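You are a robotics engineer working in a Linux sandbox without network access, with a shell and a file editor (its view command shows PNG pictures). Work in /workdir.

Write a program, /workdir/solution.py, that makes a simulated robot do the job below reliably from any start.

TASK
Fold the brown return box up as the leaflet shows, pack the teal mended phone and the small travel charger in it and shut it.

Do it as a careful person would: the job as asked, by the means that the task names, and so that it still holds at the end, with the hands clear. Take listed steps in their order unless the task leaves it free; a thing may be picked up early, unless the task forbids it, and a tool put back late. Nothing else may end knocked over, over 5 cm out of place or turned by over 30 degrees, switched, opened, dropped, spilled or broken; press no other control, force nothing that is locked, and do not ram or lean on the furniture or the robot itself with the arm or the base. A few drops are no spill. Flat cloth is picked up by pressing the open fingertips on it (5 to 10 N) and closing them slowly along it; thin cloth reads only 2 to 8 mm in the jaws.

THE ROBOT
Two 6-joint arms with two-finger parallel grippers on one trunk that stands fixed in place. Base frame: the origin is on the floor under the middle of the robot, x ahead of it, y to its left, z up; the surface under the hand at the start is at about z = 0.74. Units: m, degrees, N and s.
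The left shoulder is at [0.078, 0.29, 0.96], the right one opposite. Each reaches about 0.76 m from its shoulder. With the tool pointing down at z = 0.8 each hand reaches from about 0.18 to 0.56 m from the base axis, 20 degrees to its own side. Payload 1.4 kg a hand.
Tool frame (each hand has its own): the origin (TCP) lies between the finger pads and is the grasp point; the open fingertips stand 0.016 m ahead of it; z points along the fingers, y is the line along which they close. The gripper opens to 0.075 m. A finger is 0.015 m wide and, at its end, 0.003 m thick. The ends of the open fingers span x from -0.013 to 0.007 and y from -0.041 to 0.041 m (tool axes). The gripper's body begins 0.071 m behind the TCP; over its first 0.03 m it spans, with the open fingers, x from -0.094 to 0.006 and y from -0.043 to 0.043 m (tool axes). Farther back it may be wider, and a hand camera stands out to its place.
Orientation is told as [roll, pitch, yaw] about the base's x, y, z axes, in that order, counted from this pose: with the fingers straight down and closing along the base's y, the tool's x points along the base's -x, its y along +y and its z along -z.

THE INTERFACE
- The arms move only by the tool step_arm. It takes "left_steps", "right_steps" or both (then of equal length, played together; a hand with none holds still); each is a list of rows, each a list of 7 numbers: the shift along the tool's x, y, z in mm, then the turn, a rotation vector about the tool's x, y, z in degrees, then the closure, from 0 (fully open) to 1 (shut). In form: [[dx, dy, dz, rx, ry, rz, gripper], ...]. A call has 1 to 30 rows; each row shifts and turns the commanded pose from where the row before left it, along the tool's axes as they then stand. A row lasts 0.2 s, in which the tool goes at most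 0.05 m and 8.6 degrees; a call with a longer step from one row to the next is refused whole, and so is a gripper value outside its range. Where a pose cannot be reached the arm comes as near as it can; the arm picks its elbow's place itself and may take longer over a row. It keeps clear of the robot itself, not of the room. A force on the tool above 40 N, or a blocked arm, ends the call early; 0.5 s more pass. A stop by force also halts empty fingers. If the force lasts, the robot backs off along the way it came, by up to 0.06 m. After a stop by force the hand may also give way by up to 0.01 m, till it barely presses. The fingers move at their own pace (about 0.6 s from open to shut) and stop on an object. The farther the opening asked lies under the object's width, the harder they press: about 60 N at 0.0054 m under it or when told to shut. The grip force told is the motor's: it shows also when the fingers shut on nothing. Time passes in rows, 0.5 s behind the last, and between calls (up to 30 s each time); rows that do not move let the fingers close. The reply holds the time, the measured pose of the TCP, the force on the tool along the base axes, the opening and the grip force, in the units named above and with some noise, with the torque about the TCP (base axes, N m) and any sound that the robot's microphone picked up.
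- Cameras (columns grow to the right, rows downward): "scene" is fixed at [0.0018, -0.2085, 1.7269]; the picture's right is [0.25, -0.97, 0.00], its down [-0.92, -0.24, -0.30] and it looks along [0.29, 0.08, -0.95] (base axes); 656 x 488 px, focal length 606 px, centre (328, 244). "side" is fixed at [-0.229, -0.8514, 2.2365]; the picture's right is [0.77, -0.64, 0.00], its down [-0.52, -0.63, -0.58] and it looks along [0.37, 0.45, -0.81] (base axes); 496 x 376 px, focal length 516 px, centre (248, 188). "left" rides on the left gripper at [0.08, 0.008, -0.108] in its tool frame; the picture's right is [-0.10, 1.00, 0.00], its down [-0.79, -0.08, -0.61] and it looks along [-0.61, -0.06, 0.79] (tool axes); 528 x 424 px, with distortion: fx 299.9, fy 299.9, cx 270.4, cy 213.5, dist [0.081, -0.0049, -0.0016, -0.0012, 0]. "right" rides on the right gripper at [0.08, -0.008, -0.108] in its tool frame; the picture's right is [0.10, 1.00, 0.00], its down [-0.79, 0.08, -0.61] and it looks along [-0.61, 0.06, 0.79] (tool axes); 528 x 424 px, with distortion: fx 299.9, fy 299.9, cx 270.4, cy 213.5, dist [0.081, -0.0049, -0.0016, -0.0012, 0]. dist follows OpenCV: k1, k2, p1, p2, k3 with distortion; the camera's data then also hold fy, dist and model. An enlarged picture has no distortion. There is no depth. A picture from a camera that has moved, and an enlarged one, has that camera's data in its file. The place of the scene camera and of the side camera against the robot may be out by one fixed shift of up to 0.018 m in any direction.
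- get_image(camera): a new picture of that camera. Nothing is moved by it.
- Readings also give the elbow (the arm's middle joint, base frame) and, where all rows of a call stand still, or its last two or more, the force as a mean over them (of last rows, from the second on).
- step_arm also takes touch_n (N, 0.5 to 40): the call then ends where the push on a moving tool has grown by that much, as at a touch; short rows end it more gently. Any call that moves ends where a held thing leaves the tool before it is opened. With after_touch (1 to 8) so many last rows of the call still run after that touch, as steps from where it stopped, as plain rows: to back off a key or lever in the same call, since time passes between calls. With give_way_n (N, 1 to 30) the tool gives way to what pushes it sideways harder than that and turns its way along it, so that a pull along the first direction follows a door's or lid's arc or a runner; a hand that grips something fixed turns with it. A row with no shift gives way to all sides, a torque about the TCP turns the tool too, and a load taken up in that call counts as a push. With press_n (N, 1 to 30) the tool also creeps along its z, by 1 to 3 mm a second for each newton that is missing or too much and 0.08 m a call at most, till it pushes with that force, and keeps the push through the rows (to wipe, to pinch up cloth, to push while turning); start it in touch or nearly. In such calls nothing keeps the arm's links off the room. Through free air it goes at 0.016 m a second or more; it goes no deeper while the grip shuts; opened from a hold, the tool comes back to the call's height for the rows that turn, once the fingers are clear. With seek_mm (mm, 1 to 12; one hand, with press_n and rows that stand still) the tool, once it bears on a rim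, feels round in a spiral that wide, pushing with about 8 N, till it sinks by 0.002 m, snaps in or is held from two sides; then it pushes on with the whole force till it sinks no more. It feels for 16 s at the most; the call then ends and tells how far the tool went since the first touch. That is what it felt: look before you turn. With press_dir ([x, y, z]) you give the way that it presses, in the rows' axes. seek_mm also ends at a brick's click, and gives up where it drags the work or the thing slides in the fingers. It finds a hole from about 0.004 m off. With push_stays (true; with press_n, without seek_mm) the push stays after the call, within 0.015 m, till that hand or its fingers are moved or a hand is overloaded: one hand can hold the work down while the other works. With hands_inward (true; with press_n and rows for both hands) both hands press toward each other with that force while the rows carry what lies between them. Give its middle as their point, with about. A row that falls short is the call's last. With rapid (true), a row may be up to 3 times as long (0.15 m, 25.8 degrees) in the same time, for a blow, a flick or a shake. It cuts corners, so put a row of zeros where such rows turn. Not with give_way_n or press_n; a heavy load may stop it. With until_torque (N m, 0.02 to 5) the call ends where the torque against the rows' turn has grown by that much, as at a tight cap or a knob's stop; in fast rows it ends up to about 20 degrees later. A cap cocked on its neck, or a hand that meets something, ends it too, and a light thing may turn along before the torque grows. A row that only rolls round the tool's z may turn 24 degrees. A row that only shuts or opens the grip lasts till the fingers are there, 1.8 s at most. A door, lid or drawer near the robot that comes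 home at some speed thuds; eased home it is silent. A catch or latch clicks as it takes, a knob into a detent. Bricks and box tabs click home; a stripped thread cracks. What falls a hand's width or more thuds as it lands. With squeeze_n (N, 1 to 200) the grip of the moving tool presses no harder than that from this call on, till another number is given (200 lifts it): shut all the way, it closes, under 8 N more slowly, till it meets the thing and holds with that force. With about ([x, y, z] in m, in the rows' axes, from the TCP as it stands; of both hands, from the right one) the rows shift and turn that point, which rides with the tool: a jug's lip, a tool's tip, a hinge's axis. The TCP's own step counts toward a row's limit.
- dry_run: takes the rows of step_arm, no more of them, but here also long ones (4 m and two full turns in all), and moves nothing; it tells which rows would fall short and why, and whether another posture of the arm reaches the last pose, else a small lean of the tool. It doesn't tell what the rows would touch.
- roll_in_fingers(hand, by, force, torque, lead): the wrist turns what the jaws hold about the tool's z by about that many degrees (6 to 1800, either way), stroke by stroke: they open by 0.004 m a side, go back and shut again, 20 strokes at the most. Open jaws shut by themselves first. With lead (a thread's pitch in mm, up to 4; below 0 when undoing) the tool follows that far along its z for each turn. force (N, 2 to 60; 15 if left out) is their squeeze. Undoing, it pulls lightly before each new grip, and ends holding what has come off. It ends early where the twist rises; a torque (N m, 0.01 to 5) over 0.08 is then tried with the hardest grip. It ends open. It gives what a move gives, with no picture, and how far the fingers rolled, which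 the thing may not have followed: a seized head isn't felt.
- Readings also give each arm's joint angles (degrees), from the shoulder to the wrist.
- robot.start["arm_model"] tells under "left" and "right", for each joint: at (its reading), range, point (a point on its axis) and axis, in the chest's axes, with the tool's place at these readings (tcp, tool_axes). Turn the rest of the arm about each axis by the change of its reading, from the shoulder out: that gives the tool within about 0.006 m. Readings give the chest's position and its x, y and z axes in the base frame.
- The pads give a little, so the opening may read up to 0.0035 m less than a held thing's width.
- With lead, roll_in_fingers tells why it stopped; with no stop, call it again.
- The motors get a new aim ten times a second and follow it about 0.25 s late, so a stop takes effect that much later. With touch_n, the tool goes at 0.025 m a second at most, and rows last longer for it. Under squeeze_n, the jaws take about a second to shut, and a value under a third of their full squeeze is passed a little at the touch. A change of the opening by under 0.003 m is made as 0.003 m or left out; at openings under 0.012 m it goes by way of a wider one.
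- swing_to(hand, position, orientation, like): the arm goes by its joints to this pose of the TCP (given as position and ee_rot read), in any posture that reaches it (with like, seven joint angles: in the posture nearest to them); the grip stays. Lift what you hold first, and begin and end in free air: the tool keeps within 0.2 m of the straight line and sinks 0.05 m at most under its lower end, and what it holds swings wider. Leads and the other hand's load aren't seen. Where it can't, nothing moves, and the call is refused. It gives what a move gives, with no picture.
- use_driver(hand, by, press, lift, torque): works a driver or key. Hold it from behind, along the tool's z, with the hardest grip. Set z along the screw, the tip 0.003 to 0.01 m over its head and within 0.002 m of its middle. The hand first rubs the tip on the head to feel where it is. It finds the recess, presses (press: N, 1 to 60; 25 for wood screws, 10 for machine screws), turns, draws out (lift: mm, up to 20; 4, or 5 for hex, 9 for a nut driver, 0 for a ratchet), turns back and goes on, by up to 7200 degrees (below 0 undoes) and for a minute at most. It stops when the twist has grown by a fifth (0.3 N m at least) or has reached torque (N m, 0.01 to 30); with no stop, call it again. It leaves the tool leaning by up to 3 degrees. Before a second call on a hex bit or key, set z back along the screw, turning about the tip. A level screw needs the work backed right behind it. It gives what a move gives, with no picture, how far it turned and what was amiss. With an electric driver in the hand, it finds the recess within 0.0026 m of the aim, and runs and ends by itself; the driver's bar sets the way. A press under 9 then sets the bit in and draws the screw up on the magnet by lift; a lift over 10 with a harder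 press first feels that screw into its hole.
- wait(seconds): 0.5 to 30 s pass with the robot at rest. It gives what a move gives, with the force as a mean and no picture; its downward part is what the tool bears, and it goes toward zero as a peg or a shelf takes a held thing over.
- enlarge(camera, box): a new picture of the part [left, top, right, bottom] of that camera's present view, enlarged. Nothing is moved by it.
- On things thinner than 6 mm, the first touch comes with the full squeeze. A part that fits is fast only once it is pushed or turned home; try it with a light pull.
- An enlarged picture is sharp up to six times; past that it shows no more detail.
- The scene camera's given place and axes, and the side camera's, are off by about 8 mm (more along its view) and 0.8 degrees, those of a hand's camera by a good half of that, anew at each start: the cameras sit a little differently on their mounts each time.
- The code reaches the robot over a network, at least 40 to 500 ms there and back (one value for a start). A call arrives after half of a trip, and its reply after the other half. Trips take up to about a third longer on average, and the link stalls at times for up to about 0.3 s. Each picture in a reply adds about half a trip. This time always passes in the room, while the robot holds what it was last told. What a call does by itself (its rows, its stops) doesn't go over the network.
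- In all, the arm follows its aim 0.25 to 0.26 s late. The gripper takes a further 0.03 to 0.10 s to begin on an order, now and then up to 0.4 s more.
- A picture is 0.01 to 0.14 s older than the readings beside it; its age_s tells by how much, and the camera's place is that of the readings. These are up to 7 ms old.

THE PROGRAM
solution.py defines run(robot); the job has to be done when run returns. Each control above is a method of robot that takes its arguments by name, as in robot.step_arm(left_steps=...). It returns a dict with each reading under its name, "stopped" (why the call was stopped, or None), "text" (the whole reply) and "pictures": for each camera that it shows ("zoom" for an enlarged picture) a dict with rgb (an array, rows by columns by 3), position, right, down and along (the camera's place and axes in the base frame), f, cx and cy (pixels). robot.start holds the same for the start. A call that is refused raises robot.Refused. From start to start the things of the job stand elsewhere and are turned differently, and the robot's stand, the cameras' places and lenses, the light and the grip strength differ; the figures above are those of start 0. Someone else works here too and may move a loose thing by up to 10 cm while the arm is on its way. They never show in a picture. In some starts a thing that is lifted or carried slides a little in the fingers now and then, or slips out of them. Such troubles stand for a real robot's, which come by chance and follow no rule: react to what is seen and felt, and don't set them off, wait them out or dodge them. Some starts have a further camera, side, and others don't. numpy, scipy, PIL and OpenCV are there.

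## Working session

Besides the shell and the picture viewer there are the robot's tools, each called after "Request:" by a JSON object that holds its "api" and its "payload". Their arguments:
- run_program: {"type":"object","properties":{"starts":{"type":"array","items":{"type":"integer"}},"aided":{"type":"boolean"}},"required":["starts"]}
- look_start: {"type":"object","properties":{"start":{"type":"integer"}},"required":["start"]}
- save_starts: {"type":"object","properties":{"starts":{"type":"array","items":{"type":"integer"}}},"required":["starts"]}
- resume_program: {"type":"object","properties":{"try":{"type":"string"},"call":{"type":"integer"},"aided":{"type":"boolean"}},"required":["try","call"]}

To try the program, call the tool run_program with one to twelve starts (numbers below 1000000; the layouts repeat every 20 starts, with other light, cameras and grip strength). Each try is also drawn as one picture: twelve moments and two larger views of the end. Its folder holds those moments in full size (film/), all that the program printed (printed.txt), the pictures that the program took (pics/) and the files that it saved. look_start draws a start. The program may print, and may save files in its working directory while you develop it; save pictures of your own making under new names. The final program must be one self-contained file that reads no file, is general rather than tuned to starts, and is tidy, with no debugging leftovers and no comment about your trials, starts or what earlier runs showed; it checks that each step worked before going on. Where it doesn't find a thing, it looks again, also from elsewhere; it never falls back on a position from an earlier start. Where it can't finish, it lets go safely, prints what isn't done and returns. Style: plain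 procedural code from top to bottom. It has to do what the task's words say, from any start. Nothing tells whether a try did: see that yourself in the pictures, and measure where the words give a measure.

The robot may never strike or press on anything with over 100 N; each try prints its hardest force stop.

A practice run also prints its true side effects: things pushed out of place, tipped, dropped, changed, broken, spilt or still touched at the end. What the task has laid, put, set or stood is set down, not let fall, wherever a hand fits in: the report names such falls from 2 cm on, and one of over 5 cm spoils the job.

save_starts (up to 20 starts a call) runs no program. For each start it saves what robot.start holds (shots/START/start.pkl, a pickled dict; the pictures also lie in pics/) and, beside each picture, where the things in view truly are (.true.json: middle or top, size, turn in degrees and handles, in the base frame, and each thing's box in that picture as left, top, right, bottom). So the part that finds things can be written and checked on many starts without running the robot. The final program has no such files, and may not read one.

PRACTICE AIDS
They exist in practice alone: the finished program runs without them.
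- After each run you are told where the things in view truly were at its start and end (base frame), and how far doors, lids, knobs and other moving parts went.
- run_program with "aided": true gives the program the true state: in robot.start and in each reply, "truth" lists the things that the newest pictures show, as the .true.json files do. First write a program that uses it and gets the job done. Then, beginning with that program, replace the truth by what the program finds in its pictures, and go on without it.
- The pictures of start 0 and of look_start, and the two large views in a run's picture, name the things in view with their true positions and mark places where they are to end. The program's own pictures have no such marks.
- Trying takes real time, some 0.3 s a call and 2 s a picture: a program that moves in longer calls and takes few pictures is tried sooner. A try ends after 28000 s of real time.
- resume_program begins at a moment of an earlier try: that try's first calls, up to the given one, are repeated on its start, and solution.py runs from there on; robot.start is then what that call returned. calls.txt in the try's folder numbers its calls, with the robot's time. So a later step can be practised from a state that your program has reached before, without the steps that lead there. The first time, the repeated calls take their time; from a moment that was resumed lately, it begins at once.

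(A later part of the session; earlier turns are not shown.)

```bash
cd /workdir && cat src/d_move.py
```

```text
# ---------------------------------------------------------------- ways of touching

def finger_corners(depth):
    """Corners of the shut fingers, from their end back to this depth (m)."""
    return np.vstack([corners((-6 - 0.9 * d, 6), (-2.3 - 0.18 * d, 2.3 + 0.18 * d), (-d,)) for d in (0, depth * 1000)])


def touching(R, point, way, depth=0.0):
    """The pose in which the shut fingers, coming along this way, just reach the plane through the point."""
    return frame(R, point - way * ((finger_corners(depth) @ R.T @ way).max() - 0.0007))


def drawn_back(T, distance):
    return T @ frame(p=(0, 0, -distance))


def least_slack(hand, poses):
    return min(slack(hand, T) for T in poses)


def is_clear(hand, poses):
    """Whether the arm can take these poses without meeting the robot's body or the other arm."""
    keys = [poses[i] for i in np.unique(np.linspace(0, len(poses) - 1, 14).astype(int))]
    way = list(np.linspace(S[hand]["aim"], joints_in_range(hand, above(keys[0], 0.16)), 7)) + [joints_for(hand, T) for T in keys]
    rows = [rows_between(hand, a, b, 1, S[hand]["grip"])[0] for a, b in zip(way, way[1:])]
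    text = S["robot"].dry_run(**{hand + "_steps": rows})["text"]
    if max(short_rows(text), default=0) > 6 and not S.get("quiet"): print("[" + re.findall(r"fall short.*?: (.*?);", text)[0][-14:] + "]", end=" ")
    return max(short_rows(text), default=0) <= 6


def first_clear(hand, plans, enough, least):
    """The first of these lists of poses that keeps the joints well off their ends, else the one that comes nearest."""
    rated = sorted(((min(least_slack(hand, poses), enough), poses) for poses in plans), key=lambda pair: -pair[0])
    return next((poses for margin, poses in rated if margin > least and is_clear(hand, poses)), None)


def best_of(hand, plans, enough=6):
    poses = first_clear(hand, plans, enough, -1)
    if poses is None:
        raise GiveUp(f"the {hand} hand cannot reach its work")
    return poses


def travel(hand, *stations, grip=None):
    """Go through free air; the wrist turns joint by joint, so that it stays within its range."""
    poses, last = [], tip(hand)
    for T in stations:
        a, b = joints_in_range(hand, last), joints_in_range(hand, T)
        n = int(max(np.abs(b - a).max() / (7 * DEG), norm(T[:3, 3] - last[:3, 3]) / 0.035)) + 1
        for t in np.arange(1, n + 1) / n:
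            P = true_tip(hand, a + t * (b - a))
            poses.append(shifted(P, UP * max(0, last[2, 3] + t * (T[2, 3] - last[2, 3]) - P[2, 3])))
        last = T
    follow(hand, poses, grip=grip)


def above(T, height):
    return shifted(T, UP * max(0, BOARD_Z + height - T[2, 3]))


def come_to(hand, T, grip, height=0.09, within=0.0015):
    """Rise, cross over and come down on T."""
    go(hand, above(tip(hand), height))
    travel(hand, above(T, height), grip=grip)
    go(hand, T, pace=0.02, within=within)


def withdraw(hand, grip=None):
    go(hand, above(tip(hand), 0.16))
    travel(hand, park(hand), grip=grip)
    swing(hand, park(hand))


def pin(hand, point, leans, force=18, brace=(0, 0, 0)):
    """Hold the card down at this point with the shut fingers, braced against a sideways push that is to come."""
    poses = best_of(hand, ([shifted(touching(R, point, -UP), UP * z) for z in (0.008, 0, 0.07)] for R in leans))
    come_to(hand, poses[0], 1.0, 0.07, 0.002)
    forces = np.r_[0, 0, 0, np.linspace(2, force, 6)]
    way = [between(poses[0], poses[1], min(1, (i + 1) / 3)) for i in range(len(forces))]
    follow(hand, way, [[(np.multiply(brace, f / force) - UP * f, None)] for f in forces], rest=2)


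def unpin(hand, away=UP * 0.02):
    T = tip(hand)
    ease_off(hand, [shifted(T, UP * z) for z in (0.001, 0.001, 0.002, 0.003)])
    go(hand, shifted(T, away), pace=0.01)


def turn_by_force(hand, poses, pushes, more, most, drift=lambda: np.zeros(3), hinge=None):
    """Turn a panel with pushes that grow till the crease yields; the path waits for the fingertip.
    Each push is a force and its point; drift tells how far the card has crept. A fingertip that strays from the hinge
    bears toward it. Returns by how much the pushes were raised."""
    points = np.array([point for (_, point), in pushes])
    own, reached = carry(inv(poses[0]), points[0]), -1
    while more <= most:
        crept = drift()
        i = np.linalg.norm(points + crept - carry(tip(hand), own), axis=1).argmin()
        if S.get("trace") in HANDS: print(i, round(more, 1), end=" "); trace(hand, poses[i])
        if S.get("trace") == "polar": polar(hand, S["H"], f"{i} {more:.1f} " + str(np.int32(np.round(((tip(hand) - poses[i])[:3, 3] - crept) @ S["H"][:3, :3] * 1000))) + str(np.int32(np.round(crept @ S["H"][:3, :2] * 1000))))
        if i == len(poses) - 1:
            print("f", round(more, 1), end=" ")
            return more
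        more, reached = more + 0.7 * (i <= reached), max(i, reached)
        ahead = np.minimum([i + 1, i + 2], len(poses) - 1)
        T = shifted(poses[ahead[1]], crept)
        bearing = np.zeros(3)
        if hinge is not None:
            planned, now = (carry(inv(hinge), point) * (1, 0, 1) for point in (points[i], carry(tip(hand), own) - crept))
            bearing = -hinge[:3, :3] @ unit(now) * np.clip(400 * (norm(now) - norm(planned) - 0.001), 0, 2.5)
        follow(hand, [between(tip(hand), T, 0.5), T],
               [[(force + unit(force) * more + bearing, point + crept) for force, point in pushes[k]] for k in ahead])
    raise GiveUp("a crease does not yield")


def arc(H, R, angles, radii, along=0.0, depth=0.0):
    """Poses of the shut fingers against a panel's outer face as it turns about the crease H, and the face's normals."""
    poses, normals = [], []
    for angle, radius in zip(angles, np.broadcast_to(radii, len(angles))):
        P = H @ frame(ry(-angle * DEG))
        poses.append(touching(R, carry(P, (radius, along, -CARD / 2)), P[:3, 2], depth))
        normals.append(P[:3, 2])
    return poses, normals


def panel_way(H, R, length, peak, righting, along=0.0, rest=41):
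    """Poses and pushes that turn a panel of this length from its rest up to the peak. The hand begins with the axes R and
    rights itself as the panel rises, so that the panel's edge rides on the fingers for as long as it can. Once the tips take
    over, they also bear down, so as not to slide off the edge."""
    poses, pushes = [], []
    for angle in np.linspace(rest - 8, peak, int((peak - rest + 8) / 5)):
        turn = np.clip(angle - 30, 0, righting)
        radius = length * np.interp(angle - righting, (35, 90), (0.56, 0.62))
        (T,), _ = arc(H, rot(-H[:3, 1] * turn * DEG) @ R, [angle], radius, along, length - radius)
        torque = np.interp(angle, (rest - 8, 1.6 * rest, 150), (0.01, 0.095, 0.11))
        ahead = np.interp(angle, (max(righting + 45, 85), max(righting + 60, 105), 140, 170), (5, 18, 18, 0))
        poses.append(T)
        pushes.append([(H[:3, :3] @ ry(-(angle + ahead) * DEG) @ UP * torque / np.interp(angle - turn, (45, 60), (length, radius)), T[:3, 3])])
    return poses, pushes


def fold_panel(hand, name, H, R, length, peak, along=0.0):
    """Fold a panel whose edge lies on this hand's shut fingers, while the other hand pins the card beside it.
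    A first stroke breaks the crease; the second goes far past the mark, since the card springs back."""
    pinned = tip(other(hand))
    S["H"] = H

    def drift():
        return H[:3, 0] * ((tip(other(hand)) - pinned)[:3, 3] @ H[:3, 0])

    if S["angles"][name] < 33:
        first = carry(inv(H), tip(hand)[:3, 3])[0]
        angles = np.arange(8, 66, 5)
        poses, normals = arc(H, R, angles, np.interp(angles, (8, 50), (first, length - 0.012)), along)
        turn_by_force(hand, poses, [[(3.5 * unit(n - H[:3, 0] * np.interp(a, (20, 60), (0.3, 0))), T[:3, 3])] for a, n, T in zip(angles, normals, poses)], 0, 10, drift)
        peek("broken", hand)
        ease_off(hand, line(tip(hand), drawn_back(tip(hand), 0.04), 0.006))
        low = [touching(R, carry(H, (length + out, along, z)) + drift(), -UP) for out, z in ((0.03, 0.02), (0.012, 0.003), (-0.008, 0.002))]
        go(hand, shifted(tip(hand), H[:3, 0] * 0.02), *low[:2], pace=0.012)
        go(hand, low[2], pace=0.006)
    for righting in (58, 50, 42, 28, 14, 0):
        poses, pushes = panel_way(H, R, length, peak, righting, along, np.clip(S["angles"][name], 41, 80))
        if least_slack(hand, poses) > 3 and is_clear(hand, [shifted(T, -H[:3, 0] * 0.02) for T in poses]):
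            break
    go(hand, shifted(poses[0], drift()), pace=0.01, within=0.003)
    print("r", righting, end=" ")
    expect({name: 0.53 * peak}, (name,))
    turn_by_force(hand, poses, pushes, 0, 7, drift, H)
    print("c", round(drift() @ H[:3, 0] * 1000), end=" ")
    peek("peak", hand)
    T = frame(poses[-1][:3, :3], carry(H, (0, along, length + 0.008)) + drift())
    ease_off(hand, line(tip(hand), T, 0.004))
    go(hand, shifted(T, UP * 0.02 + H[:3, 0] * 0.03), pace=0.01)


def leans_of(hand, way, tilts):
    """Tool axes that lean toward this heading with the fingers closing that way, or turned a little from it."""
    return [leaning(way + off, tilt, way + off + (90 if hand == "left" else -90))
            for tilt in tilts for off in (0, -15, 15, -28)]


def opening(hand):
    """How far a hand has to open to come free: card that is not locked yet springs after the fingers."""
    width = S[hand]["width"]
    if width < 0.001:
        return 0.0
    return width + 0.014 if "front" in S["caught"] and S[hand]["grip"] == 1 else max(width + 0.014, 0.055)


def clear_hands():
    """Take the load off both hands, let go of the box and park them; the hand that pins it goes last."""
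    busy = [hand for hand in HANDS if S[hand]["astray"] or norm((tip(hand) - park(hand))[:3, 3]) > 0.03]
    busy.sort(key=lambda hand: norm(S[hand]["load"]))
    letting_go = (lambda hand: ease_off(hand, [tip(hand)] * 2),
                  lambda hand: set_grip(hand, closure(opening(hand)), squeeze_n=200),
                  lambda hand: go(hand, drawn_back(tip(hand), 0.075), pace=0.012),
                  lambda hand: go(hand, shifted(above(tip(hand), 0.12), (max(0, 0.03 - camera_room(tip(hand))), 0, 0)), pace=0.015))
    parking = (withdraw, lambda hand: swing(hand, park(hand)))
    for hand, step in [*itertools.product(busy, letting_go), *itertools.product(busy, parking)]:
        try:
            step(hand)
        except (GiveUp, S["robot"].Refused):
            continue


def expect(angles, *groups):
    """Note the angles that a step should leave behind, and which creases have to be searched for afterwards."""
    S["angles"].update(angles)
    S["touched"] += groups or [(name,) for name in angles]


def look_at_box(states, margin):
    X = np.vstack([slab_corners(panel_moves(state)).reshape(-1, 3) for state in states])
    return read_card(look_closely(np.vstack([X + d for d in corners((-margin, margin), (-margin, margin), (0,))])))


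def look_from_above(state, hand):
    middle = slab_corners(panel_moves(state)).mean((0, 1))
    way = heading(middle - ARM_FOOT[hand])
    views = [viewpoint(hand, middle, leaning(way + 180, tilt, way + 180), 0.34) for tilt in (0, 10, 20, 30, 40)]
    T = max(views, key=lambda T: min(slack(hand, T), 8))
    travel(hand, T, grip=0.0)
    follow(hand, [T] * 2)
    picture = read_card(look(hand))
    withdraw(hand)
    return picture


def observe(before):
    """Find the box as the last step should have left it, or as it was before; look farther and from elsewhere if need be."""
    guesses, helpers = [box_state(), before], []
    for margin, hand in ((25, None), (150, None), (25, "left"), (150, None), (25, "right")):
        picture = look_at_box(guesses, margin)
        if hand and (helpers or outline_match(picture, guesses[0])[0] < 0.9 or outline_match(picture, guesses[0])[1] < 0.7):
            helpers = [look_from_above(guesses[0], hand)]
        turns = range(-24, 25, 3) if margin < 100 else range(-90, 91, 5)
        pictures = [picture] + helpers * (margin < 100)
        states = [fit_state(pictures, shift_roughly(picture, guess, turns), S["touched"]) for guess in guesses]
        state = max(states, key=lambda state: agreement(pictures, state) + 40 * (state is states[0]))
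        match, seen = outline_match(picture, state)
        report(pictures, state, match, seen)
        if margin < 100 and match > 0.87 and (seen > 0.7 or helpers):
            S["box"] = lying(state["x"] / 1000, state["y"] / 1000, state["yaw"] * DEG)
            S["angles"], S["touched"] = {name: state[name] for name in CREASES}, []
            return
        guesses = [{**guess, "x": state["x"], "y": state["y"], "yaw": state["yaw"]} for guess in [state] + guesses[:1]]
        if margin > 100:
            S["touched"] += [(name,) for name in CREASES if S["angles"][name] > 0 and name not in S["caught"] and (name,) not in S["touched"]]
    raise Unfinished("the box is not to be made out")


def until(what, done, step, tries=3):
    """Do a step and look at the outcome, again where it has not worked."""
    for _ in range(tries):
        if done():
            return
        S["before"] = box_state()
        try:
            step()
        except GiveUp as trouble:
            print(f"Could not {what} this time: {trouble}")
            clear_hands()
        S["what"] = what
        observe(S["before"])
        ckpt(str(S["robot"].n))
    if not done():
        raise Unfinished(f"could not {what}")
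```

```bash
cd /workdir && sed -n 1,300p src/f_fold.py
```

```text
# ---------------------------------------------------------------- the steps of the leaflet

def slide_path(start, end, about):
    """Box poses from one to the other, turning about a point of the box; the lid never sweeps across the board's middle."""
    turn = yaw_of(end) - yaw_of(start)
    a, b = carry(start, about), carry(end, about)
    n = int(max(abs(turn) / (4 * DEG), norm(b - a) / 0.008)) + 1
    return [frame(rz(yaw_of(start) + t * turn), a + t * (b - a)) @ frame(p=-np.asarray(about)) for t in np.linspace(0, 1, n + 1)]


def side_station(side):
    """Where the box lies along the board's left edge, with this side on the board and the other jutting over the edge."""
    return station(-90, 0.38, 0.06, 0.07) if side == "right" else station(90, 0.42, 0.1, 0.07)


def drag_by_slot(goal):
    """Slide one fingertip over the card till it drops into a slot, and draw the flat blank along by it."""
    width = 0.05
    sweep = [(-0.051, 0.006), (-0.051, 0.003)] + [(v, 0.001) for v in (-0.051, -0.051)] + [(v, 0) for v in np.linspace(-0.052, -0.064, 9)]
    lead = frame(rz(np.clip(yaw_of(goal) - yaw_of(S["box"]), -7 * DEG, 7 * DEG)), (0, -0.0556, 0)) @ frame(p=(0, 0.0556, 0))
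    way = slide_path(S["box"] @ frame(p=(0, -0.006, 0)), goal @ lead, (0, 0.04, 0))

    def plan(slot, camera, roll):
        R = tool((0, np.sin(roll), -np.cos(roll)), (camera, 0, 0))
        hold = frame(R, np.sign(roll) * np.array([0, np.cos(roll), np.sin(roll)]) * (width / 2 + 0.0012))
        return [S["box"] @ frame(p=(slot, v, z)) @ hold for v, z in sweep] + [B @ frame(p=(slot, -0.0556, -0.002)) @ hold for B in way]

    poses = best_of("left", (plan(slot, camera, roll * DEG) for roll in (8, -8, 15, -15, 22, -22) for slot in (0.045, -0.045) for camera in (1, -1)))
    come_to("left", poses[0], closure(width), within=0.001)
    pushes = [[(in_section(force), None)] for force in [(0, 0), (0, -1), (0, -2)] + [(-1.5, -2.5)] * 9]
    track("left", poses[1:len(sweep)], pushes, most=3)
    peek("slot", "left")
    S["box"] = goal
    drag = poses[len(sweep):]
    pushes = [[(2 * unit((B - A)[:3, 3]) - UP * 3, None)] for A, B in zip(poses[len(sweep) - 1:], drag)]
    track("left", drag, pushes, piece=len(drag), most=3, behind=0.005)
    unpin("left")
    withdraw("left")


def wall_holds():
    """Ways to hold the walls that stand by their faces, in the box's axes."""
    for side, s in SIDES.items():
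        name = side + " side"
        if S["angles"][name] > 45:
            rearward = 10 if S["angles"]["back"] > 20 else 18
            for lean in {max(S["angles"][name], 72), max(S["angles"][name], 84), 92}:
                down = -(flat_crease(name) @ frame(ry(-lean * DEG)))[:3, 0]
                for camera, aside, along in ((1, 0, -0.005), (-1, 0, -0.005), (-1, 18, -0.005), (1, rearward, -0.005), (1, rearward, 0.018)):
                    yield frame(rx(-camera * aside * DEG) @ tool(down, (0, camera, 0)), carry(placed(name, np.eye(4)), (s * 0.1035, along, 0)))
    if S["angles"]["inner"] > 75:
        for way in (0, 180):
            for aside in (0, 15, 30):
                yield frame(leaning(way, aside, way), (0, -0.0581, 0.02))


def slide_box(goal, width=0.032):
    """Take the box by a standing wall and slide it toward the goal, as far as one hold allows."""
    way = slide_path(S["box"], goal, (0, 0, 0))
    options = []
    for hand in HANDS:
        for hold in wall_holds():
            poses = [drawn_back(way[0] @ hold, 0.035)] + [B @ hold for B in way]
            slacks = np.minimum.accumulate([slack(hand, T) for T in poses])
            count = (slacks > 5).sum()
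            if count > 2:
                options.append((count, min(slacks[count - 1], 25) - 12 * (hold[1, 3] > 0), hand, poses[:count]))
    for _, _, hand, poses in sorted(options, key=lambda o: o[:2], reverse=True):
        if is_clear(hand, poses):
            break
    else:
        raise GiveUp("no hand can take hold of the box")
    come_to(hand, poses[0], closure(width), 0.15)
    go(hand, poses[1], pace=0.012, within=0.0015)
    set_grip(hand, 1.0, rows=5, squeeze_n=25)
    S["box"] = way[len(poses) - 2]
    lifted = [shifted(T, UP * 0.007) for T in poses[1:]]
    for i in range(0, len(lifted), 6):
        follow(hand, lifted[i:i + 6])
        S["lag"] = max(S.get("lag", 0), norm((tip(hand) - S[hand]["goal"])[:3, 3]))
        if norm((tip(hand) - S[hand]["goal"])[:3, 3]) > 0.016 or S[hand]["width"] < 0.0008:
            raise GiveUp("the box does not come along")
    print("lag", round(S.pop("lag") * 1000), end=" ")
    follow(hand, line(lifted[-1], poses[-1], 0.003), rest=2)
    settle(hand, within=0.004)
    set_grip(hand, closure(width - 0.005), rows=3, squeeze_n=200)
    go(hand, drawn_back(tip(hand), 0.04), pace=0.012)
    withdraw(hand)


def is_at(goal, within, turn):
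    off = inv(goal) @ S["box"]
    return norm(off[:2, 3]) < within and abs(yaw_of(off)) < turn * DEG


def bring_box(goal, within=0.008, turn=4):
    until("move the box", lambda: is_at(goal, within, turn), lambda: slide_box(goal), 5)


def station(yaw, x, beyond, inside):
    """A pose of the box on the board: its turn, the x that suits the arms best, the least that its middle must lie
    beyond the board's near edge, and how far it lies inside the left edge."""
    return shifted(S["edge"] @ frame(rz(yaw * DEG), (max(x, S["near"] + beyond) - 0.4, -inside, 0)), UP * CARD / 2)


def tip_up(point, R):
    """Press what juts over the board's edge down to the table, so that the blank's other end rises."""
    T = touching(R, point, -UP)
    come_to("left", shifted(T, UP * 0.005), 1.0)
    follow("left", [shifted(T, -UP * z) for z in (-0.002, 0, 0.002, 0.004, 0.006, 0.007)], [[(-UP * f, None)] for f in (0, 0, 1, 2, 3, 4)], rest=2)


def under_side(name, R, floor):
    """The way on which shut fingertips come under a side's edge and down on the floor there (m from the board's top)."""
    steps = ((0.055, 0.004), (0.044, 0.001), (0.031, 0.001)) if floor else ((0.061, 0.004), (0.046, 0.0035), (0.031, 0.003))
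    return [touching(R, carry(crease(name), (r, 0, floor + z - CARD / 2)), -UP) for r, z in steps + ((0.031, -0.001),)]


def slip_under(hand, way):
    come_to(hand, way[0], 1.0)
    go(hand, way[1], way[2], pace=0.005)
    follow(hand, [way[3]] * 2, [[(-UP * f, None)] for f in (2, 4)], rest=1)


def prying(H, anchor, lean, width):
    """The right hand's pose, leaning away from the crease H, with its lower fingertip on the board at the anchor (all in mm)."""
    out = heading(H[:3, 0])
    R = rot(np.cross(UP, H[:3, 0]) * lean * DEG) @ leaning(out - 90, np.interp(lean, (26, 50), (25, 12)), out - 90)
    across = H[:3, :3] @ (-np.cos(lean * DEG), 0, np.sin(lean * DEG))
    return shifted(touching(R, carry(H, (anchor / 1000, 0, -CARD / 2)), -UP), across * width / 2000)


def pry(H, anchor, leans, widths, force):
    """Stand one fingertip on the board beside a crease, push the panel over by opening the hand, and shut it again."""
    poses = [prying(H, anchor, lean, width) for lean, width in zip(leans, widths)]
    pushes = [[(-UP * force - H[:3, 0] * min(3, width / 5), prying(H, anchor, lean, 0)[:3, 3])] for lean, width in zip(leans, widths)]
    grips = [closure(width / 1000) for width in widths]
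    follow("right", poses[:1] * 3, [[(-UP * force * share, None)] for share in (0.4, 0.7, 1)], rest=1)
    polar("right", H, "anchored")
    follow("right", poses[1:], pushes[1:], grips[1:], rest=2)
    polar("right", H, f"pried {S['right']['width'] * 1000:.0f} " + str(np.int32(np.round((tip("right") - poses[-1])[:3, 3] @ H[:3, :3] * 1000))))
    follow("right", poses[-2::-1], pushes[-2::-1], grips[-2::-1], rest=1)
    ease_off("right", [shifted(poses[0], UP * z) for z in (0, 0.001, 0.002)])
    polar("right", H, "shut")


def raise_inner_side(side):
    """Tip the blank over the board's edge, so that the right hand gets under the side that lies on the board.
    A first stroke breaks the crease; the second goes far past upright, since the card springs back."""
    name, far = side + " side", other(side) + " side"
    H = crease(name)
    out, flat = heading(H[:3, 0]), S["angles"][name] < 20
    if flat:
        tip_up(carry(crease(far), (-0.009 if S["angles"][far] > 20 else 0.031, 0, CARD / 2)), leaning(out + 180, 5, out - 90))
        peek("tipped", "left")
    slip_under("right", under_side(name, prying(H, 31, 50, 0)[:3, :3], 0))
    peek("under", "right")
    if flat:
        unpin("left")
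    pin("left", carry(H, (-0.075, 0, CARD / 2)), leans_of("left", out + 180, (40, 30)), 22, H[:3, 0] * 4)
    pinned = tip("left")
    expect({name: 74}, (name,))
    pry(shifted(H, -H[:3, 0] * 0.001), 31, [50] * 9, np.linspace(0, 34, 9), 6)
    H = shifted(H, H[:3, 0] * ((tip("left") - pinned)[:3, 3] @ H[:3, 0] - 0.001))
    go("right", shifted(prying(H, 19, 50, 0), UP * 0.002), pace=0.004, within=0.0015)
    widths = np.linspace(0, 45, 14)
    pry(H, 19, np.interp(widths, (26, 45), (50, 26)), widths, 10)
    print("c", round((tip("left") - pinned)[:3, 3] @ H[:3, 0] * 1000), end=" ")
    go("right", drawn_back(tip("right"), 0.05), pace=0.012)
    unpin("left")
    for hand in HANDS:
        withdraw(hand)


def raise_outer_side(side):
    """The side that juts over the board's edge has room beneath it for the left hand's fingertips."""
    name = side + " side"
    H = crease(name)
    out, floor = heading(H[:3, 0]), -0.006 * (S["angles"][name] < 20)
    leans = (leaning(out + off, 54, out + off + 90) for off in (0, 10, 20, 30))
    way = best_of("left", (under_side(name, R, floor) + panel_way(H, R, 0.0395, 143, 58)[0] for R in leans), 12)
    pin("right", carry(H, (-0.08, -0.025 * np.sign(H[0, 1]), CARD / 2)), leans_of("right", out + 180, (42, 48)), 22, H[:3, 0] * 4)
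    slip_under("left", way)
    peek("under", "left", "right")
    expect({}, (name,))
    fold_panel("left", name, shifted(H, -H[:3, 0] * 0.001), way[0][:3, :3], 0.0395, 143)
    unpin("right")
    for hand in HANDS:
        withdraw(hand)


def fold_ear(side, end):
    """Sweep an ear round into the box with one finger, and pinch it against its side with the other, since it springs back."""
    name, wall = f"{side} {end} ear", side + " side"
    peak = 168 if end == "back" else 155
    angles = np.r_[np.arange(min(S["angles"][name], 50) - 16, peak - 2, 6), peak, peak, peak]
    widths = np.interp(angles, (0, 70, 105, 150, 168), (0.014, 0.05, 0.05, 0.028, 0.0105))
    out, rear = crease(wall)[:3, 0], heading(S["box"][:3, 1])
    hinges = [crease(name, angles={wall: np.interp(a, (0, 40), (S["angles"][wall], 80))}) for a in angles]
    normals = [(H @ frame(ry(-a * DEG)))[:3, 2] for H, a in zip(hinges, angles)]

    def plan(lean, turn):
        poses = []
        for H, angle, width in zip(hinges, angles, widths):
            R = rot(np.cross(UP, out) * np.interp(angle, (30, 100), (lean, min(lean, 8))) * DEG)
            R = R @ leaning(rear, 32 if end == "back" else 20, rear + turn)
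            radius = np.interp(angle, (40, 100), (0.037, 0.033))
            (T,), _ = arc(H, R, [angle], radius, -np.sign(H[2, 1]) * 0.002, np.interp(angle, (120, 168), (0.012, 0)))
            poses.append(shifted(T, R[:, 1] * np.sign(R[:, 1] @ out) * (width / 2 + 0.0012)))
        return [shifted(poses[0], normals[0] * (-0.014, -0.014, 0))] + poses

    start, *poses = best_of("left", (plan(lean, turn) for lean in (18, 10, 2, -6) for turn in (0, 15)))
    come_to("left", start, closure(widths[0]), 0.075, 0.003)
    peek(name + " start", "left", "right")
    pushes = [[(n * np.interp(a, (-5, 15, 130, 165), (0, 2, 2, 0)), None)] for a, n in zip(angles, normals)]
    expect({name: 0.54 * peak}, (name,), (wall,))
    track("left", poses, pushes, most=3, grips=[closure(w) for w in widths], behind=0.01)
    peek(name + " peak", "left")
    back = np.nonzero(angles > 0.54 * peak - 12)[0][-4::-1]
    follow("left", [poses[i] for i in back], grip=[closure(w) for w in widths[back]])
    go("left", above(tip("left"), 0.06), pace=0.01)


def open_ears():
    return [(side, end) for end, least in (("back", 82), ("front", 71)) for side in SIDES if S["angles"][f"{side} {end} ear"] < least]


def fold_ears():
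    ears = open_ears()
    for end, v in (("back", -82), ("front", -125)):
        sides = [side for side in SIDES if (side, end) in ears]
        if sides:
            pin("right", spot(0, v, 1.4), leans_of("right", heading(-S["box"][:3, 1]), (48, 55)), 20)
            for side in sides:
                fold_ear(side, end)
            withdraw("left")
            unpin("right")
    withdraw("right")


def side_hold(name, angle, lean=35, along=0.027):
    """The left hand's pose when it holds a side at this angle, leaning toward the lid."""
    P = crease(name) @ frame(ry(-angle * DEG))
    back = S["box"][:3, 1]
    fingers = -P[:3, 0] * np.cos(lean * DEG) - back * np.sin(lean * DEG)
    return frame(tool(fingers, back), P[:3, 3] + P[:3, 0] * 0.019 + back * along)


def hold_upright(name, leans):
    """Take a side between the left hand's fingers and hold it upright."""
    def plan(first, lean):
        holds = [side_hold(name, angle, lean) for angle in np.linspace(max(S["angles"][name], first), 91, 5)]
        return [shifted(drawn_back(holds[0], 0.014), crease(name)[:3, :3] @ (0.008, 0, 0.03))] + holds

    poses = best_of("left", (plan(first, lean) for first in (74, 78, 82) for lean in leans))
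    come_to("left", poses[0], closure(0.03), within=0.002)
    go("left", poses[1], pace=0.012, within=0.0015)
    set_grip("left", 1.0, rows=5, squeeze_n=40)
    follow("left", poses[2:], rest=2)
    settle("left")
    S["held"] = poses[-1]


def let_go():
    """Take the load off the left hand, open it and draw it back."""
    ease_off("left", [tip("left")] * 3)
    set_grip("left", closure(0.026))
    go("left", drawn_back(tip("left"), 0.045), pace=0.012)


def on_inner_wall(front, top, inner, radius):
    """A point (v, z in mm) of the inner wall at these crease angles, and the normal of the wall's inner face."""
    angles = np.cumsum([front, top, inner]) * DEG
    point = np.array([-61.6, 0]) + np.array([39.1, 7, radius]) @ np.c_[-np.cos(angles), np.sin(angles)]
    return point, np.array([np.sin(angles[2]), np.cos(angles[2])])


def at_front(point, lean, offset=0.0, along=-30):
    """The right hand's pose, leaning outward, with the spot between its fingertips offset (mm) from this point."""
    out = heading(-S["box"][:3, 1])
    R = rot(np.cross(UP, toward(out)) * lean * DEG) @ leaning(out - 90, S["aside"], out - 90)
    across = S["box"][:3, :3] @ (0, np.cos(lean * DEG), np.sin(lean * DEG))
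    return frame(R, spot(along, *point) + across * offset / 1000)


def in_section(vector):
    return S["box"][:3, :3] @ (0, *vector)


def lift_by_side(pitch):
    """With the left hand on a side, tilt the box so that its front (pitch below 0) or its lid comes off the board."""
    pivot = frame(S["box"][:3, :3], spot(0, -150 * np.sign(pitch)))
    go("left", pivot @ frame(rx(pitch * DEG)) @ inv(pivot) @ S["held"], pace=0.005, within=0.002)


def bear_down(force=12):
    way = line(tip("left"), S["held"], 0.005)
    follow("left", way + way[-1:] * 4, [[(-UP * f, None)] for f in np.r_[np.zeros(len(way)), np.arange(1, 5) * force / 4]], rest=1)
```

```bash
cd /workdir && sed -n 300,470p src/f_fold.py; cat src/g_lid.py
```

```text
    follow("left", way + way[-1:] * 4, [[(-UP * f, None)] for f in np.r_[np.zeros(len(way)), np.arange(1, 5) * force / 4]], rest=1)


def astride(keys, counts):
    """The right hand's way with its inner fingertip on the inner wall and the other outside the front wall.
    Each key holds the three crease angles, the tip's radius (mm), and the hand's lean and opening (mm)."""
    rows = np.vstack([keys[:1]] + [np.linspace(a, b, n + 1)[1:] for a, b, n in zip(keys, keys[1:], counts)])
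    poses, pushes = [], []
    for *state, radius, lean, width in rows:
        point, normal = on_inner_wall(*state, radius)
        poses.append(at_front(point - normal * 2.2, lean, -width / 2 - 1))
        pushes.append([(in_section(normal) * 2.4, at_front(point - normal * 2.2, lean)[:3, 3])])
    return poses, pushes, [closure(row[5] / 1000) for row in rows]


def raise_front():
    """Push the front wall up against the held side's edge, and bend its top in over the ears."""
    S["aside"] = 15
    while S["aside"] < 30 and joint_slack("right", at_front((-53, 20), 0)) < 18:
        S["aside"] += 7.5
    print("aside", S["aside"], end=" ")
    lift_by_side(-5)
    low = 2 + 5 * np.sin(S["aside"] * DEG)
    come_to("right", at_front((-170, low + 2), 52), 1.0)
    go("right", at_front((-130, low), 52), pace=0.006)
    peek("under", "right")
    bear_down()
    poses, pushes, grips = astride([(8, 0, 0, 22, 52, 0), (48, 5, 5, 20, 50, 0), (80, 6, 5, 19, 42, 44), (90, 6, 5, 19, 38, 44)], (9, 8, 3))
    track("right", poses, pushes, grips=grips, most=4)


def bend_top():
    S["box"] = shifted(S["box"], S["box"][:3, 1] * ((tip("left") - S["held"])[:3, 3] @ S["box"][:3, 1]))
    poses, pushes, _ = astride([(91, 6, 5, 19, 38, 44), (91, 16, 12, 19, 33, 44), (91, 58, 12, 19, 14, 44), (90, 72, 13, 19, 11, 44)], (3, 9, 3))
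    S["push"] = 2.4 + turn_by_force("right", poses, pushes, 1.1, 11.6)


def roll_front():
    """Press the wall's top down over the ears, and squeeze the inner wall against the outer one."""
    poses, pushes, _ = astride([(90, 72, 13, 19, 11, 44), (90, 84, 14, 20, 10, 44)], (3,))
    turn_by_force("right", poses, pushes, S["push"] - 2.4, 15.6)
    ease_off("left", [tip("left")] * 2)
    go("left", shifted(tip("left"), -S["box"][:3, 0] * 0.012), pace=0.01)
    go("left", drawn_back(tip("left"), 0.06))
    peek("capped", "right")
    ckpt("capped")
    slope_down()


def slope_down():
    poses, pushes, grips = astride([(90, 86, 14, 20, 10, 44), (90, 94, 14, 21, 6, 31)], (3,))
    follow("right", poses[1:], [[(unit(way) * S["push"], point)] for (way, point), in pushes[1:]], grips[1:])
    low = at_front((-49, 3 + 6 * np.sin(S["aside"] * DEG)), 0)
    for force in (3, 6, 10, 15):
        way = line(tip("right"), low, 0.003)
        follow("right", way, [[(-UP * f, None)] for f in np.linspace(S["push"], force, len(way) + 1)[1:]], rest=1)
        if tip("right")[2, 3] < low[2, 3] + 0.002:
            break
    peek("sloped", "right")
    ease_off("right", [frame(low[:3, :3], (*tip("right")[:2, 3], low[2, 3]))] * 2)
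    for force in (25, 35, 45, 60):
        set_grip("right", 1.0, rows=8, squeeze_n=force)
        peek(f"squeeze {force} {S['right']['width'] * 1000:.1f}", "right")
        if S["right"]["width"] < 0.0105:
            break
        set_grip("right", closure(S["right"]["width"] + 0.004), squeeze_n=force)
    else:
        raise GiveUp("the inner wall does not go down")
    set_grip("right", closure(0.013), rows=4, squeeze_n=15)
    set_grip("right", 1.0, rows=6, squeeze_n=15)
    peek("squeezed", "right")


LOCKED = {"front": 90, "top": 89, "inner": 91, "left side": 89, "right side": 89, "left front ear": 90, "right front ear": 90}


def press_tabs_home():
    """While the right hand keeps the double wall shut, the left presses on its top till the tabs click into the slots."""
    held = tip("right")
    along = unit(np.cross(held[:3, 1], UP))
    along *= np.sign(along @ S["box"][:3, 0])
    middle = held[:3, 3] + along * ((S["box"][:3, 3] - held[:3, 3]) @ along)
    inward = np.cross(UP, along)
    for off in (0.0, -0.0025, 0.0025):
        if S["clicks"]:
            return
        ridge = np.r_[(middle + along * 0.056 + inward * off)[:2], BOARD_Z + 0.0415]
        T = touching(leaning(heading(along) + 89, 48, heading(along) + 170), ridge, -UP)
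        go("left", above(shifted(tip("left"), inward * 0.02), 0.085))
        travel("left", above(shifted(T, inward * 0.07), 0.085), grip=1.0)
        go("left", shifted(T, UP * 0.007), pace=0.015, within=0.0015)
        follow("left", line(tip("left"), T, 0.003) + [T] * 3, [[(-UP * f, None)] for f in np.linspace(0, 8, len(line(tip("left"), T, 0.003)) + 3)], rest=1)
        stages, loads = [{hand: S[hand]["aim"] for hand in HANDS}], {hand: S[hand]["load"] for hand in HANDS}
        for hand, force in (("left", 16), ("left", 24), ("right", 7), ("left", 29), ("right", 13), ("left", 33), ("right", 18)):
            if tip("left")[2, 3] < T[2, 3] - 0.013 or S["clicks"] >= 2:
                break
            follow(hand, [T if hand == "left" else held] * 2, [[(-UP * force, None)]] * 2, rest=1)
            stages.append({hand: S[hand]["aim"] for hand in HANDS})
            peek(f"press {hand} {force}", "left", "right")
        peek("snag0", "left", "right")
        send({hand: [stage[hand] for stage in stages[::-1]] for hand in HANDS})
        for hand in HANDS:
            S[hand]["load"] = loads[hand]
        ease_off("left", [tip("left")] * 2)
        set_grip("left", closure(0.006))
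        go("left", shifted(tip("left"), UP * 0.012), shifted(tip("left"), inward * 0.075 + UP * 0.04), pace=0.01)
        peek("snag1", "left", "right")


def push_side(name, along=0.044):
    """Push a side upright from outside with the left hand's shut fingers."""
    H = crease(name)
    back = heading(S["box"][:3, 1])
    sense = np.sign(H[:3, 1] @ S["box"][:3, 1])
    angles = np.r_[np.arange(50, 93, 6), 92, 92]
    poses = best_of("left", (arc(H, leaning(back, lean, camera), angles, 0.029, sense * along, 0.012)[0]
                             for lean in (44, 36) for camera in (back, back + 20, back + 45)))
    aside = S["box"][:3, 1] * 0.03
    go("left", above(shifted(tip("left"), aside), 0.075))
    travel("left", above(shifted(poses[0], aside), 0.075), grip=1.0)
    go("left", above(poses[0], 0.05), poses[0], pace=0.02, within=0.003)
    track("left", poses, [[(-H[:3, 0] * np.interp(a, (65, 80, 92), (0, 1.5, 1.5)), None)] for a in angles], most=2)


def fold_front():
    S["clicks"] = 0
    expect({}, ("front", "top", "inner"), *((f"{side} {part}",) for side in SIDES for part in ("side", "front ear")))
    hold_upright("right side", (35, 30))
    raise_front()
    ckpt("upright")
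    finish_front()


def finish_front():
    bend_top()
    peek("raised", "right")
    let_go()
    push_side("left side")
    peek("pushed", "right")
    ckpt("pushed")
    roll_front()
    ckpt("squeezed")
    lock_front()


def lock_front():
    try:
        press_tabs_home()
    finally:
        S["angles"].update(LOCKED)
        if S["clicks"]:
            S["caught"], S["touched"] = set(LOCKED), []
    withdraw("left")
    release_front()


def press_front_again():
    """Take the double wall between the right hand's fingers once more, and press its tabs home."""
    expect({}, ("front",))
    come_to("right", at_front((-56.5, 8), 0), closure(0.03))
    set_grip("right", 1.0, rows=6, squeeze_n=20)
    lock_front()


def tray_lifted(angle):
    """The move that turns the tray up about the back crease."""
    return crease("back") @ frame(ry(angle * DEG)) @ inv(crease("back"))


def take_front(height, lift=0):
    """Take the finished front wall between the right hand's fingers, in a way that lets them lift it by this angle."""
    holds = (S["box"] @ frame(leaning(180, aside, 180), (along, -0.0581, height)) for along in (0, 0.03, -0.03) for aside in (15, 25, 35, 0))
    hold, _ = best_of("right", ([hold, tray_lifted(lift) @ hold] for hold in holds), 10)
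    come_to("right", hold, closure(0.026))
    set_grip("right", 1.0, rows=5, squeeze_n=30)
    return hold


def release_front():
    ease_off("right", [tip("right")] * 2)
    set_grip("right", closure(0.022), squeeze_n=200)
    withdraw("right")


def raise_back():
    """Break the back crease by lifting the tray while the back wall is pinned, then swing that wall upright with the lid on it."""
    hold = take_front(0.02, 12)
    H = crease("back")
    out = heading(H[:3, 0])
    expect({"back": 38}, ("back", "lid"))
    pin("left", spot(22, 75, 1.4), leans_of("left", out, (50, 45)), 22)
    lifts = [tray_lifted(angle) @ hold for angle in np.linspace(0, 25, 12)]
    track("right", lifts, [[(UP * min(i, 2), None)] for i in range(len(lifts))], most=4)
    peek("broken", "left", "right")
    ease_off("right", lifts[::-1])
    unpin("left")
    follow("right", lifts[:1] * 3, [[(-UP * 4, None)]] * 3)
    peek("unpinned", "left", "right")
    angles, radii = np.r_[np.arange(2, 105, 3), 104], np.r_[np.linspace(0.172, 0.14, 20), [0.14] * 16]
    start, *poses = best_of("left", ([touching(R, carry(H, (0.205, 0, 0.001)), -UP)] + arc(H, R, angles, radii)[0]
                                     for R in leans_of("left", out, (52, 45))))
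    come_to("left", start, 1.0)
    go("left", poses[0], pace=0.008)
    follow("left", poses[1:], rest=2)
    peek("back up", "left", "right")
    follow("left", poses[:11:-1])
    go("left", drawn_back(tip("left"), 0.06))
    release_front()
    withdraw("left")


def crease_flat(name, folder, pin_at, along, turns, peak):
    """Rock the box onto its lid, so that a wing or the flap comes down on one hand's fingertips, and fold that flat.
    The other hand pins the lid at a distance from the back crease."""
    pinner, sense = other(folder), -SIDES[folder]
    H = crease(name, angles={**S["angles"], "back": 0, "lid": 0})
    along *= np.sign(H[:3, 1] @ S["box"][:3, 1])
    out = heading(H[:3, 0])

    def plan(R):
        under = touching(R, carry(H, (0.011, along, -CARD / 2)), -UP)
        return [shifted(drawn_back(under, 0.03), H[:3, 0] * 0.01), under] + panel_way(H, R, 0.0315, peak, 22, along)[0]

    start, under, *_ = best_of(folder, (plan(leaning(out + off, 50, out + off + sense * camera)) for off in turns for camera in (95, 80, 65)), 3)
    come_to(folder, start, 1.0, 0.14, 0.004)
    go(folder, under, pace=0.012, within=0.0015)

    def rocking(R):
        panels = [crease("back") @ frame(ry(-angle * DEG)) for angle in np.linspace(S["angles"]["back"] + 14, 0, 16)]
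        return [touching(R, carry(P, (pin_at, 0, CARD / 2)), -P[:3, 2]) for P in panels]

    rock = best_of(pinner, map(rocking, leans_of(pinner, out + 180, (31, 36))), 3)
    come_to(pinner, rock[0], 1.0, 0.14)
    forces = np.r_[np.zeros(len(rock) - 3), np.linspace(1, 20, 8)]
    try:
        follow(pinner, rock + rock[-1:] * 5, [[(-UP * f + H[:3, 0] * min(f, 2), None)] for f in forces], rest=2)
        peek("rocked", folder, pinner)
        slid = H[:3, 0] * 0.002 - UP * 0.0015 * (name != "flap")
        expect({}, ("back", "lid"), (name,))
        fold_panel(folder, name, shifted(H, slid), under[:3, :3], 0.0315, peak, along)
        unpin(pinner)
        follow(pinner, rock[-5::-1])
        for hand in (pinner, folder):
            withdraw(hand)
    finally:
        clear_hands()
        rock_back()


def rock_back():
    """The box may stay on its lid: nudge the tray's front down. A box that lies level is not touched."""
    hinge = S["box"] @ frame(p=(0, 0.0616, 0))
    way = [carry(hinge @ frame(rx(-tilt * DEG)), (0, -0.126, 0.016)) for tilt in np.linspace(58, 24, 9)]
    way += [way[-1] - S["box"][:3, 1] * out for out in (0.008, 0.016, 0.024, 0.032)]
    hand = "right" if S["box"][1, 3] < 0.05 or abs(yaw_of(S["box"])) < 45 * DEG else "left"
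    home = heading(ARM_FOOT[hand] - way[-1])
    poses = best_of(hand, ([frame(leaning(home, tilt, home), point) for point in way] for tilt in (0, 10, 20, 30)))
    come_to(hand, poses[0], 1.0, 0.16, 0.004)
    peek("rock1", hand)
    follow(hand, poses[1:], rest=1)
    peek("rock2", hand)
    withdraw(hand)


def on_corner(back, lid, lean, width, depth):
    """The left hand's pose astride the lid's front corner, with its rear fingertip this far down the lid's outer face."""
    P = placed("lid", angles={"back": back, "lid": lid})
    rear = heading(S["box"][:3, 1])
    R = leaning(rear, lean, rear + 90) @ ry(-np.interp(lean, (-30, 50), (22, 10)) * DEG)
    return frame(R, carry(P, (0.01, 0.215 - depth, -CARD / 2 - 0.0005)) - R[:, 1] * np.sign(R[:, 1] @ S["box"][:3, 1]) * width / 2)


def lid_way(keys, counts):
    """Each key holds the back wall's and the lid's crease angles, the hand's lean, its opening and depth (mm), and its push."""
    rows = np.vstack([keys[:1]] + [np.linspace(a, b, n + 1)[1:] for a, b, n in zip(keys, keys[1:], counts)])
    return ([on_corner(*row[:3], *row[3:5] / 1000) for row in rows], [[(in_section(row[5:]), None)] for row in rows],
            [closure(row[3] / 1000) for row in rows])


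def lid_station():
    return station(-6 - yaw_of(S["edge"]) / DEG, 0.35, 0.05, np.clip(S["edge"][1, 3] - 0.11, 0.07, 0.215))


def shut_lid():
    """Swing the lid over with the left hand astride its corner; the front finger bends the flap in behind the front wall."""
    take_front(0.026)
    poses, pushes, grips = lid_way([(30, 3, 52, 50, 14, 0, 0), (42, 5, 52, 50, 14, 0, 0), (70, 8, 52, 46, 14, -1.3, 0.5),
                                    (86, 10, 50, 40, 18, -2, -1), (89, 17, 42, 35, 22, -1.5, -3)], (3, 7, 5, 4))
    come_to("left", drawn_back(poses[0], 0.03), closure(0.05), 0.16)
    expect({"back": 88, "lid": 92, "flap": 86}, ("back", "lid"))
    track("left", poses, pushes, grips=grips, most=3)
    release_front()
    upright, seated, tucked = (89, 17, 42, 35, 22, -1.5, -3), (77, 79, -24, 35, 22, 1.5, -1.5), (80, 88, -36, 24, 22, 1, -2)
    for keys, counts in (([upright, (89, 40, 0, 35, 22, -1, -2.5), (88, 60, -14, 35, 22, 0, -2), seated], (9, 6, 6)),
                         ([seated, (77, 79, -24, 24, 22, 1.5, -1.5), tucked], (3, 6)),
                         ([tucked, (82, 88, -10, 27, 22, 0, -3), (86, 89, 8, 28, 22, 0, -5), (90, 90, 12, 28, 22, -1, -8),
                           (90, 90, 12, 28, 22, -1, -14)], (6, 3, 3, 3))):
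        poses, pushes, grips = lid_way(keys, counts)
        track("left", poses[1:], pushes[1:], grips=grips[1:], most=3)
    T = tip("left")
    ease_off("left", [shifted(T, UP * z) for z in (0.001, 0.001, 0.002, 0.003)])
    go("left", shifted(T, UP * 0.03), pace=0.006)
    peek("let go", "left")
    withdraw("left")
```

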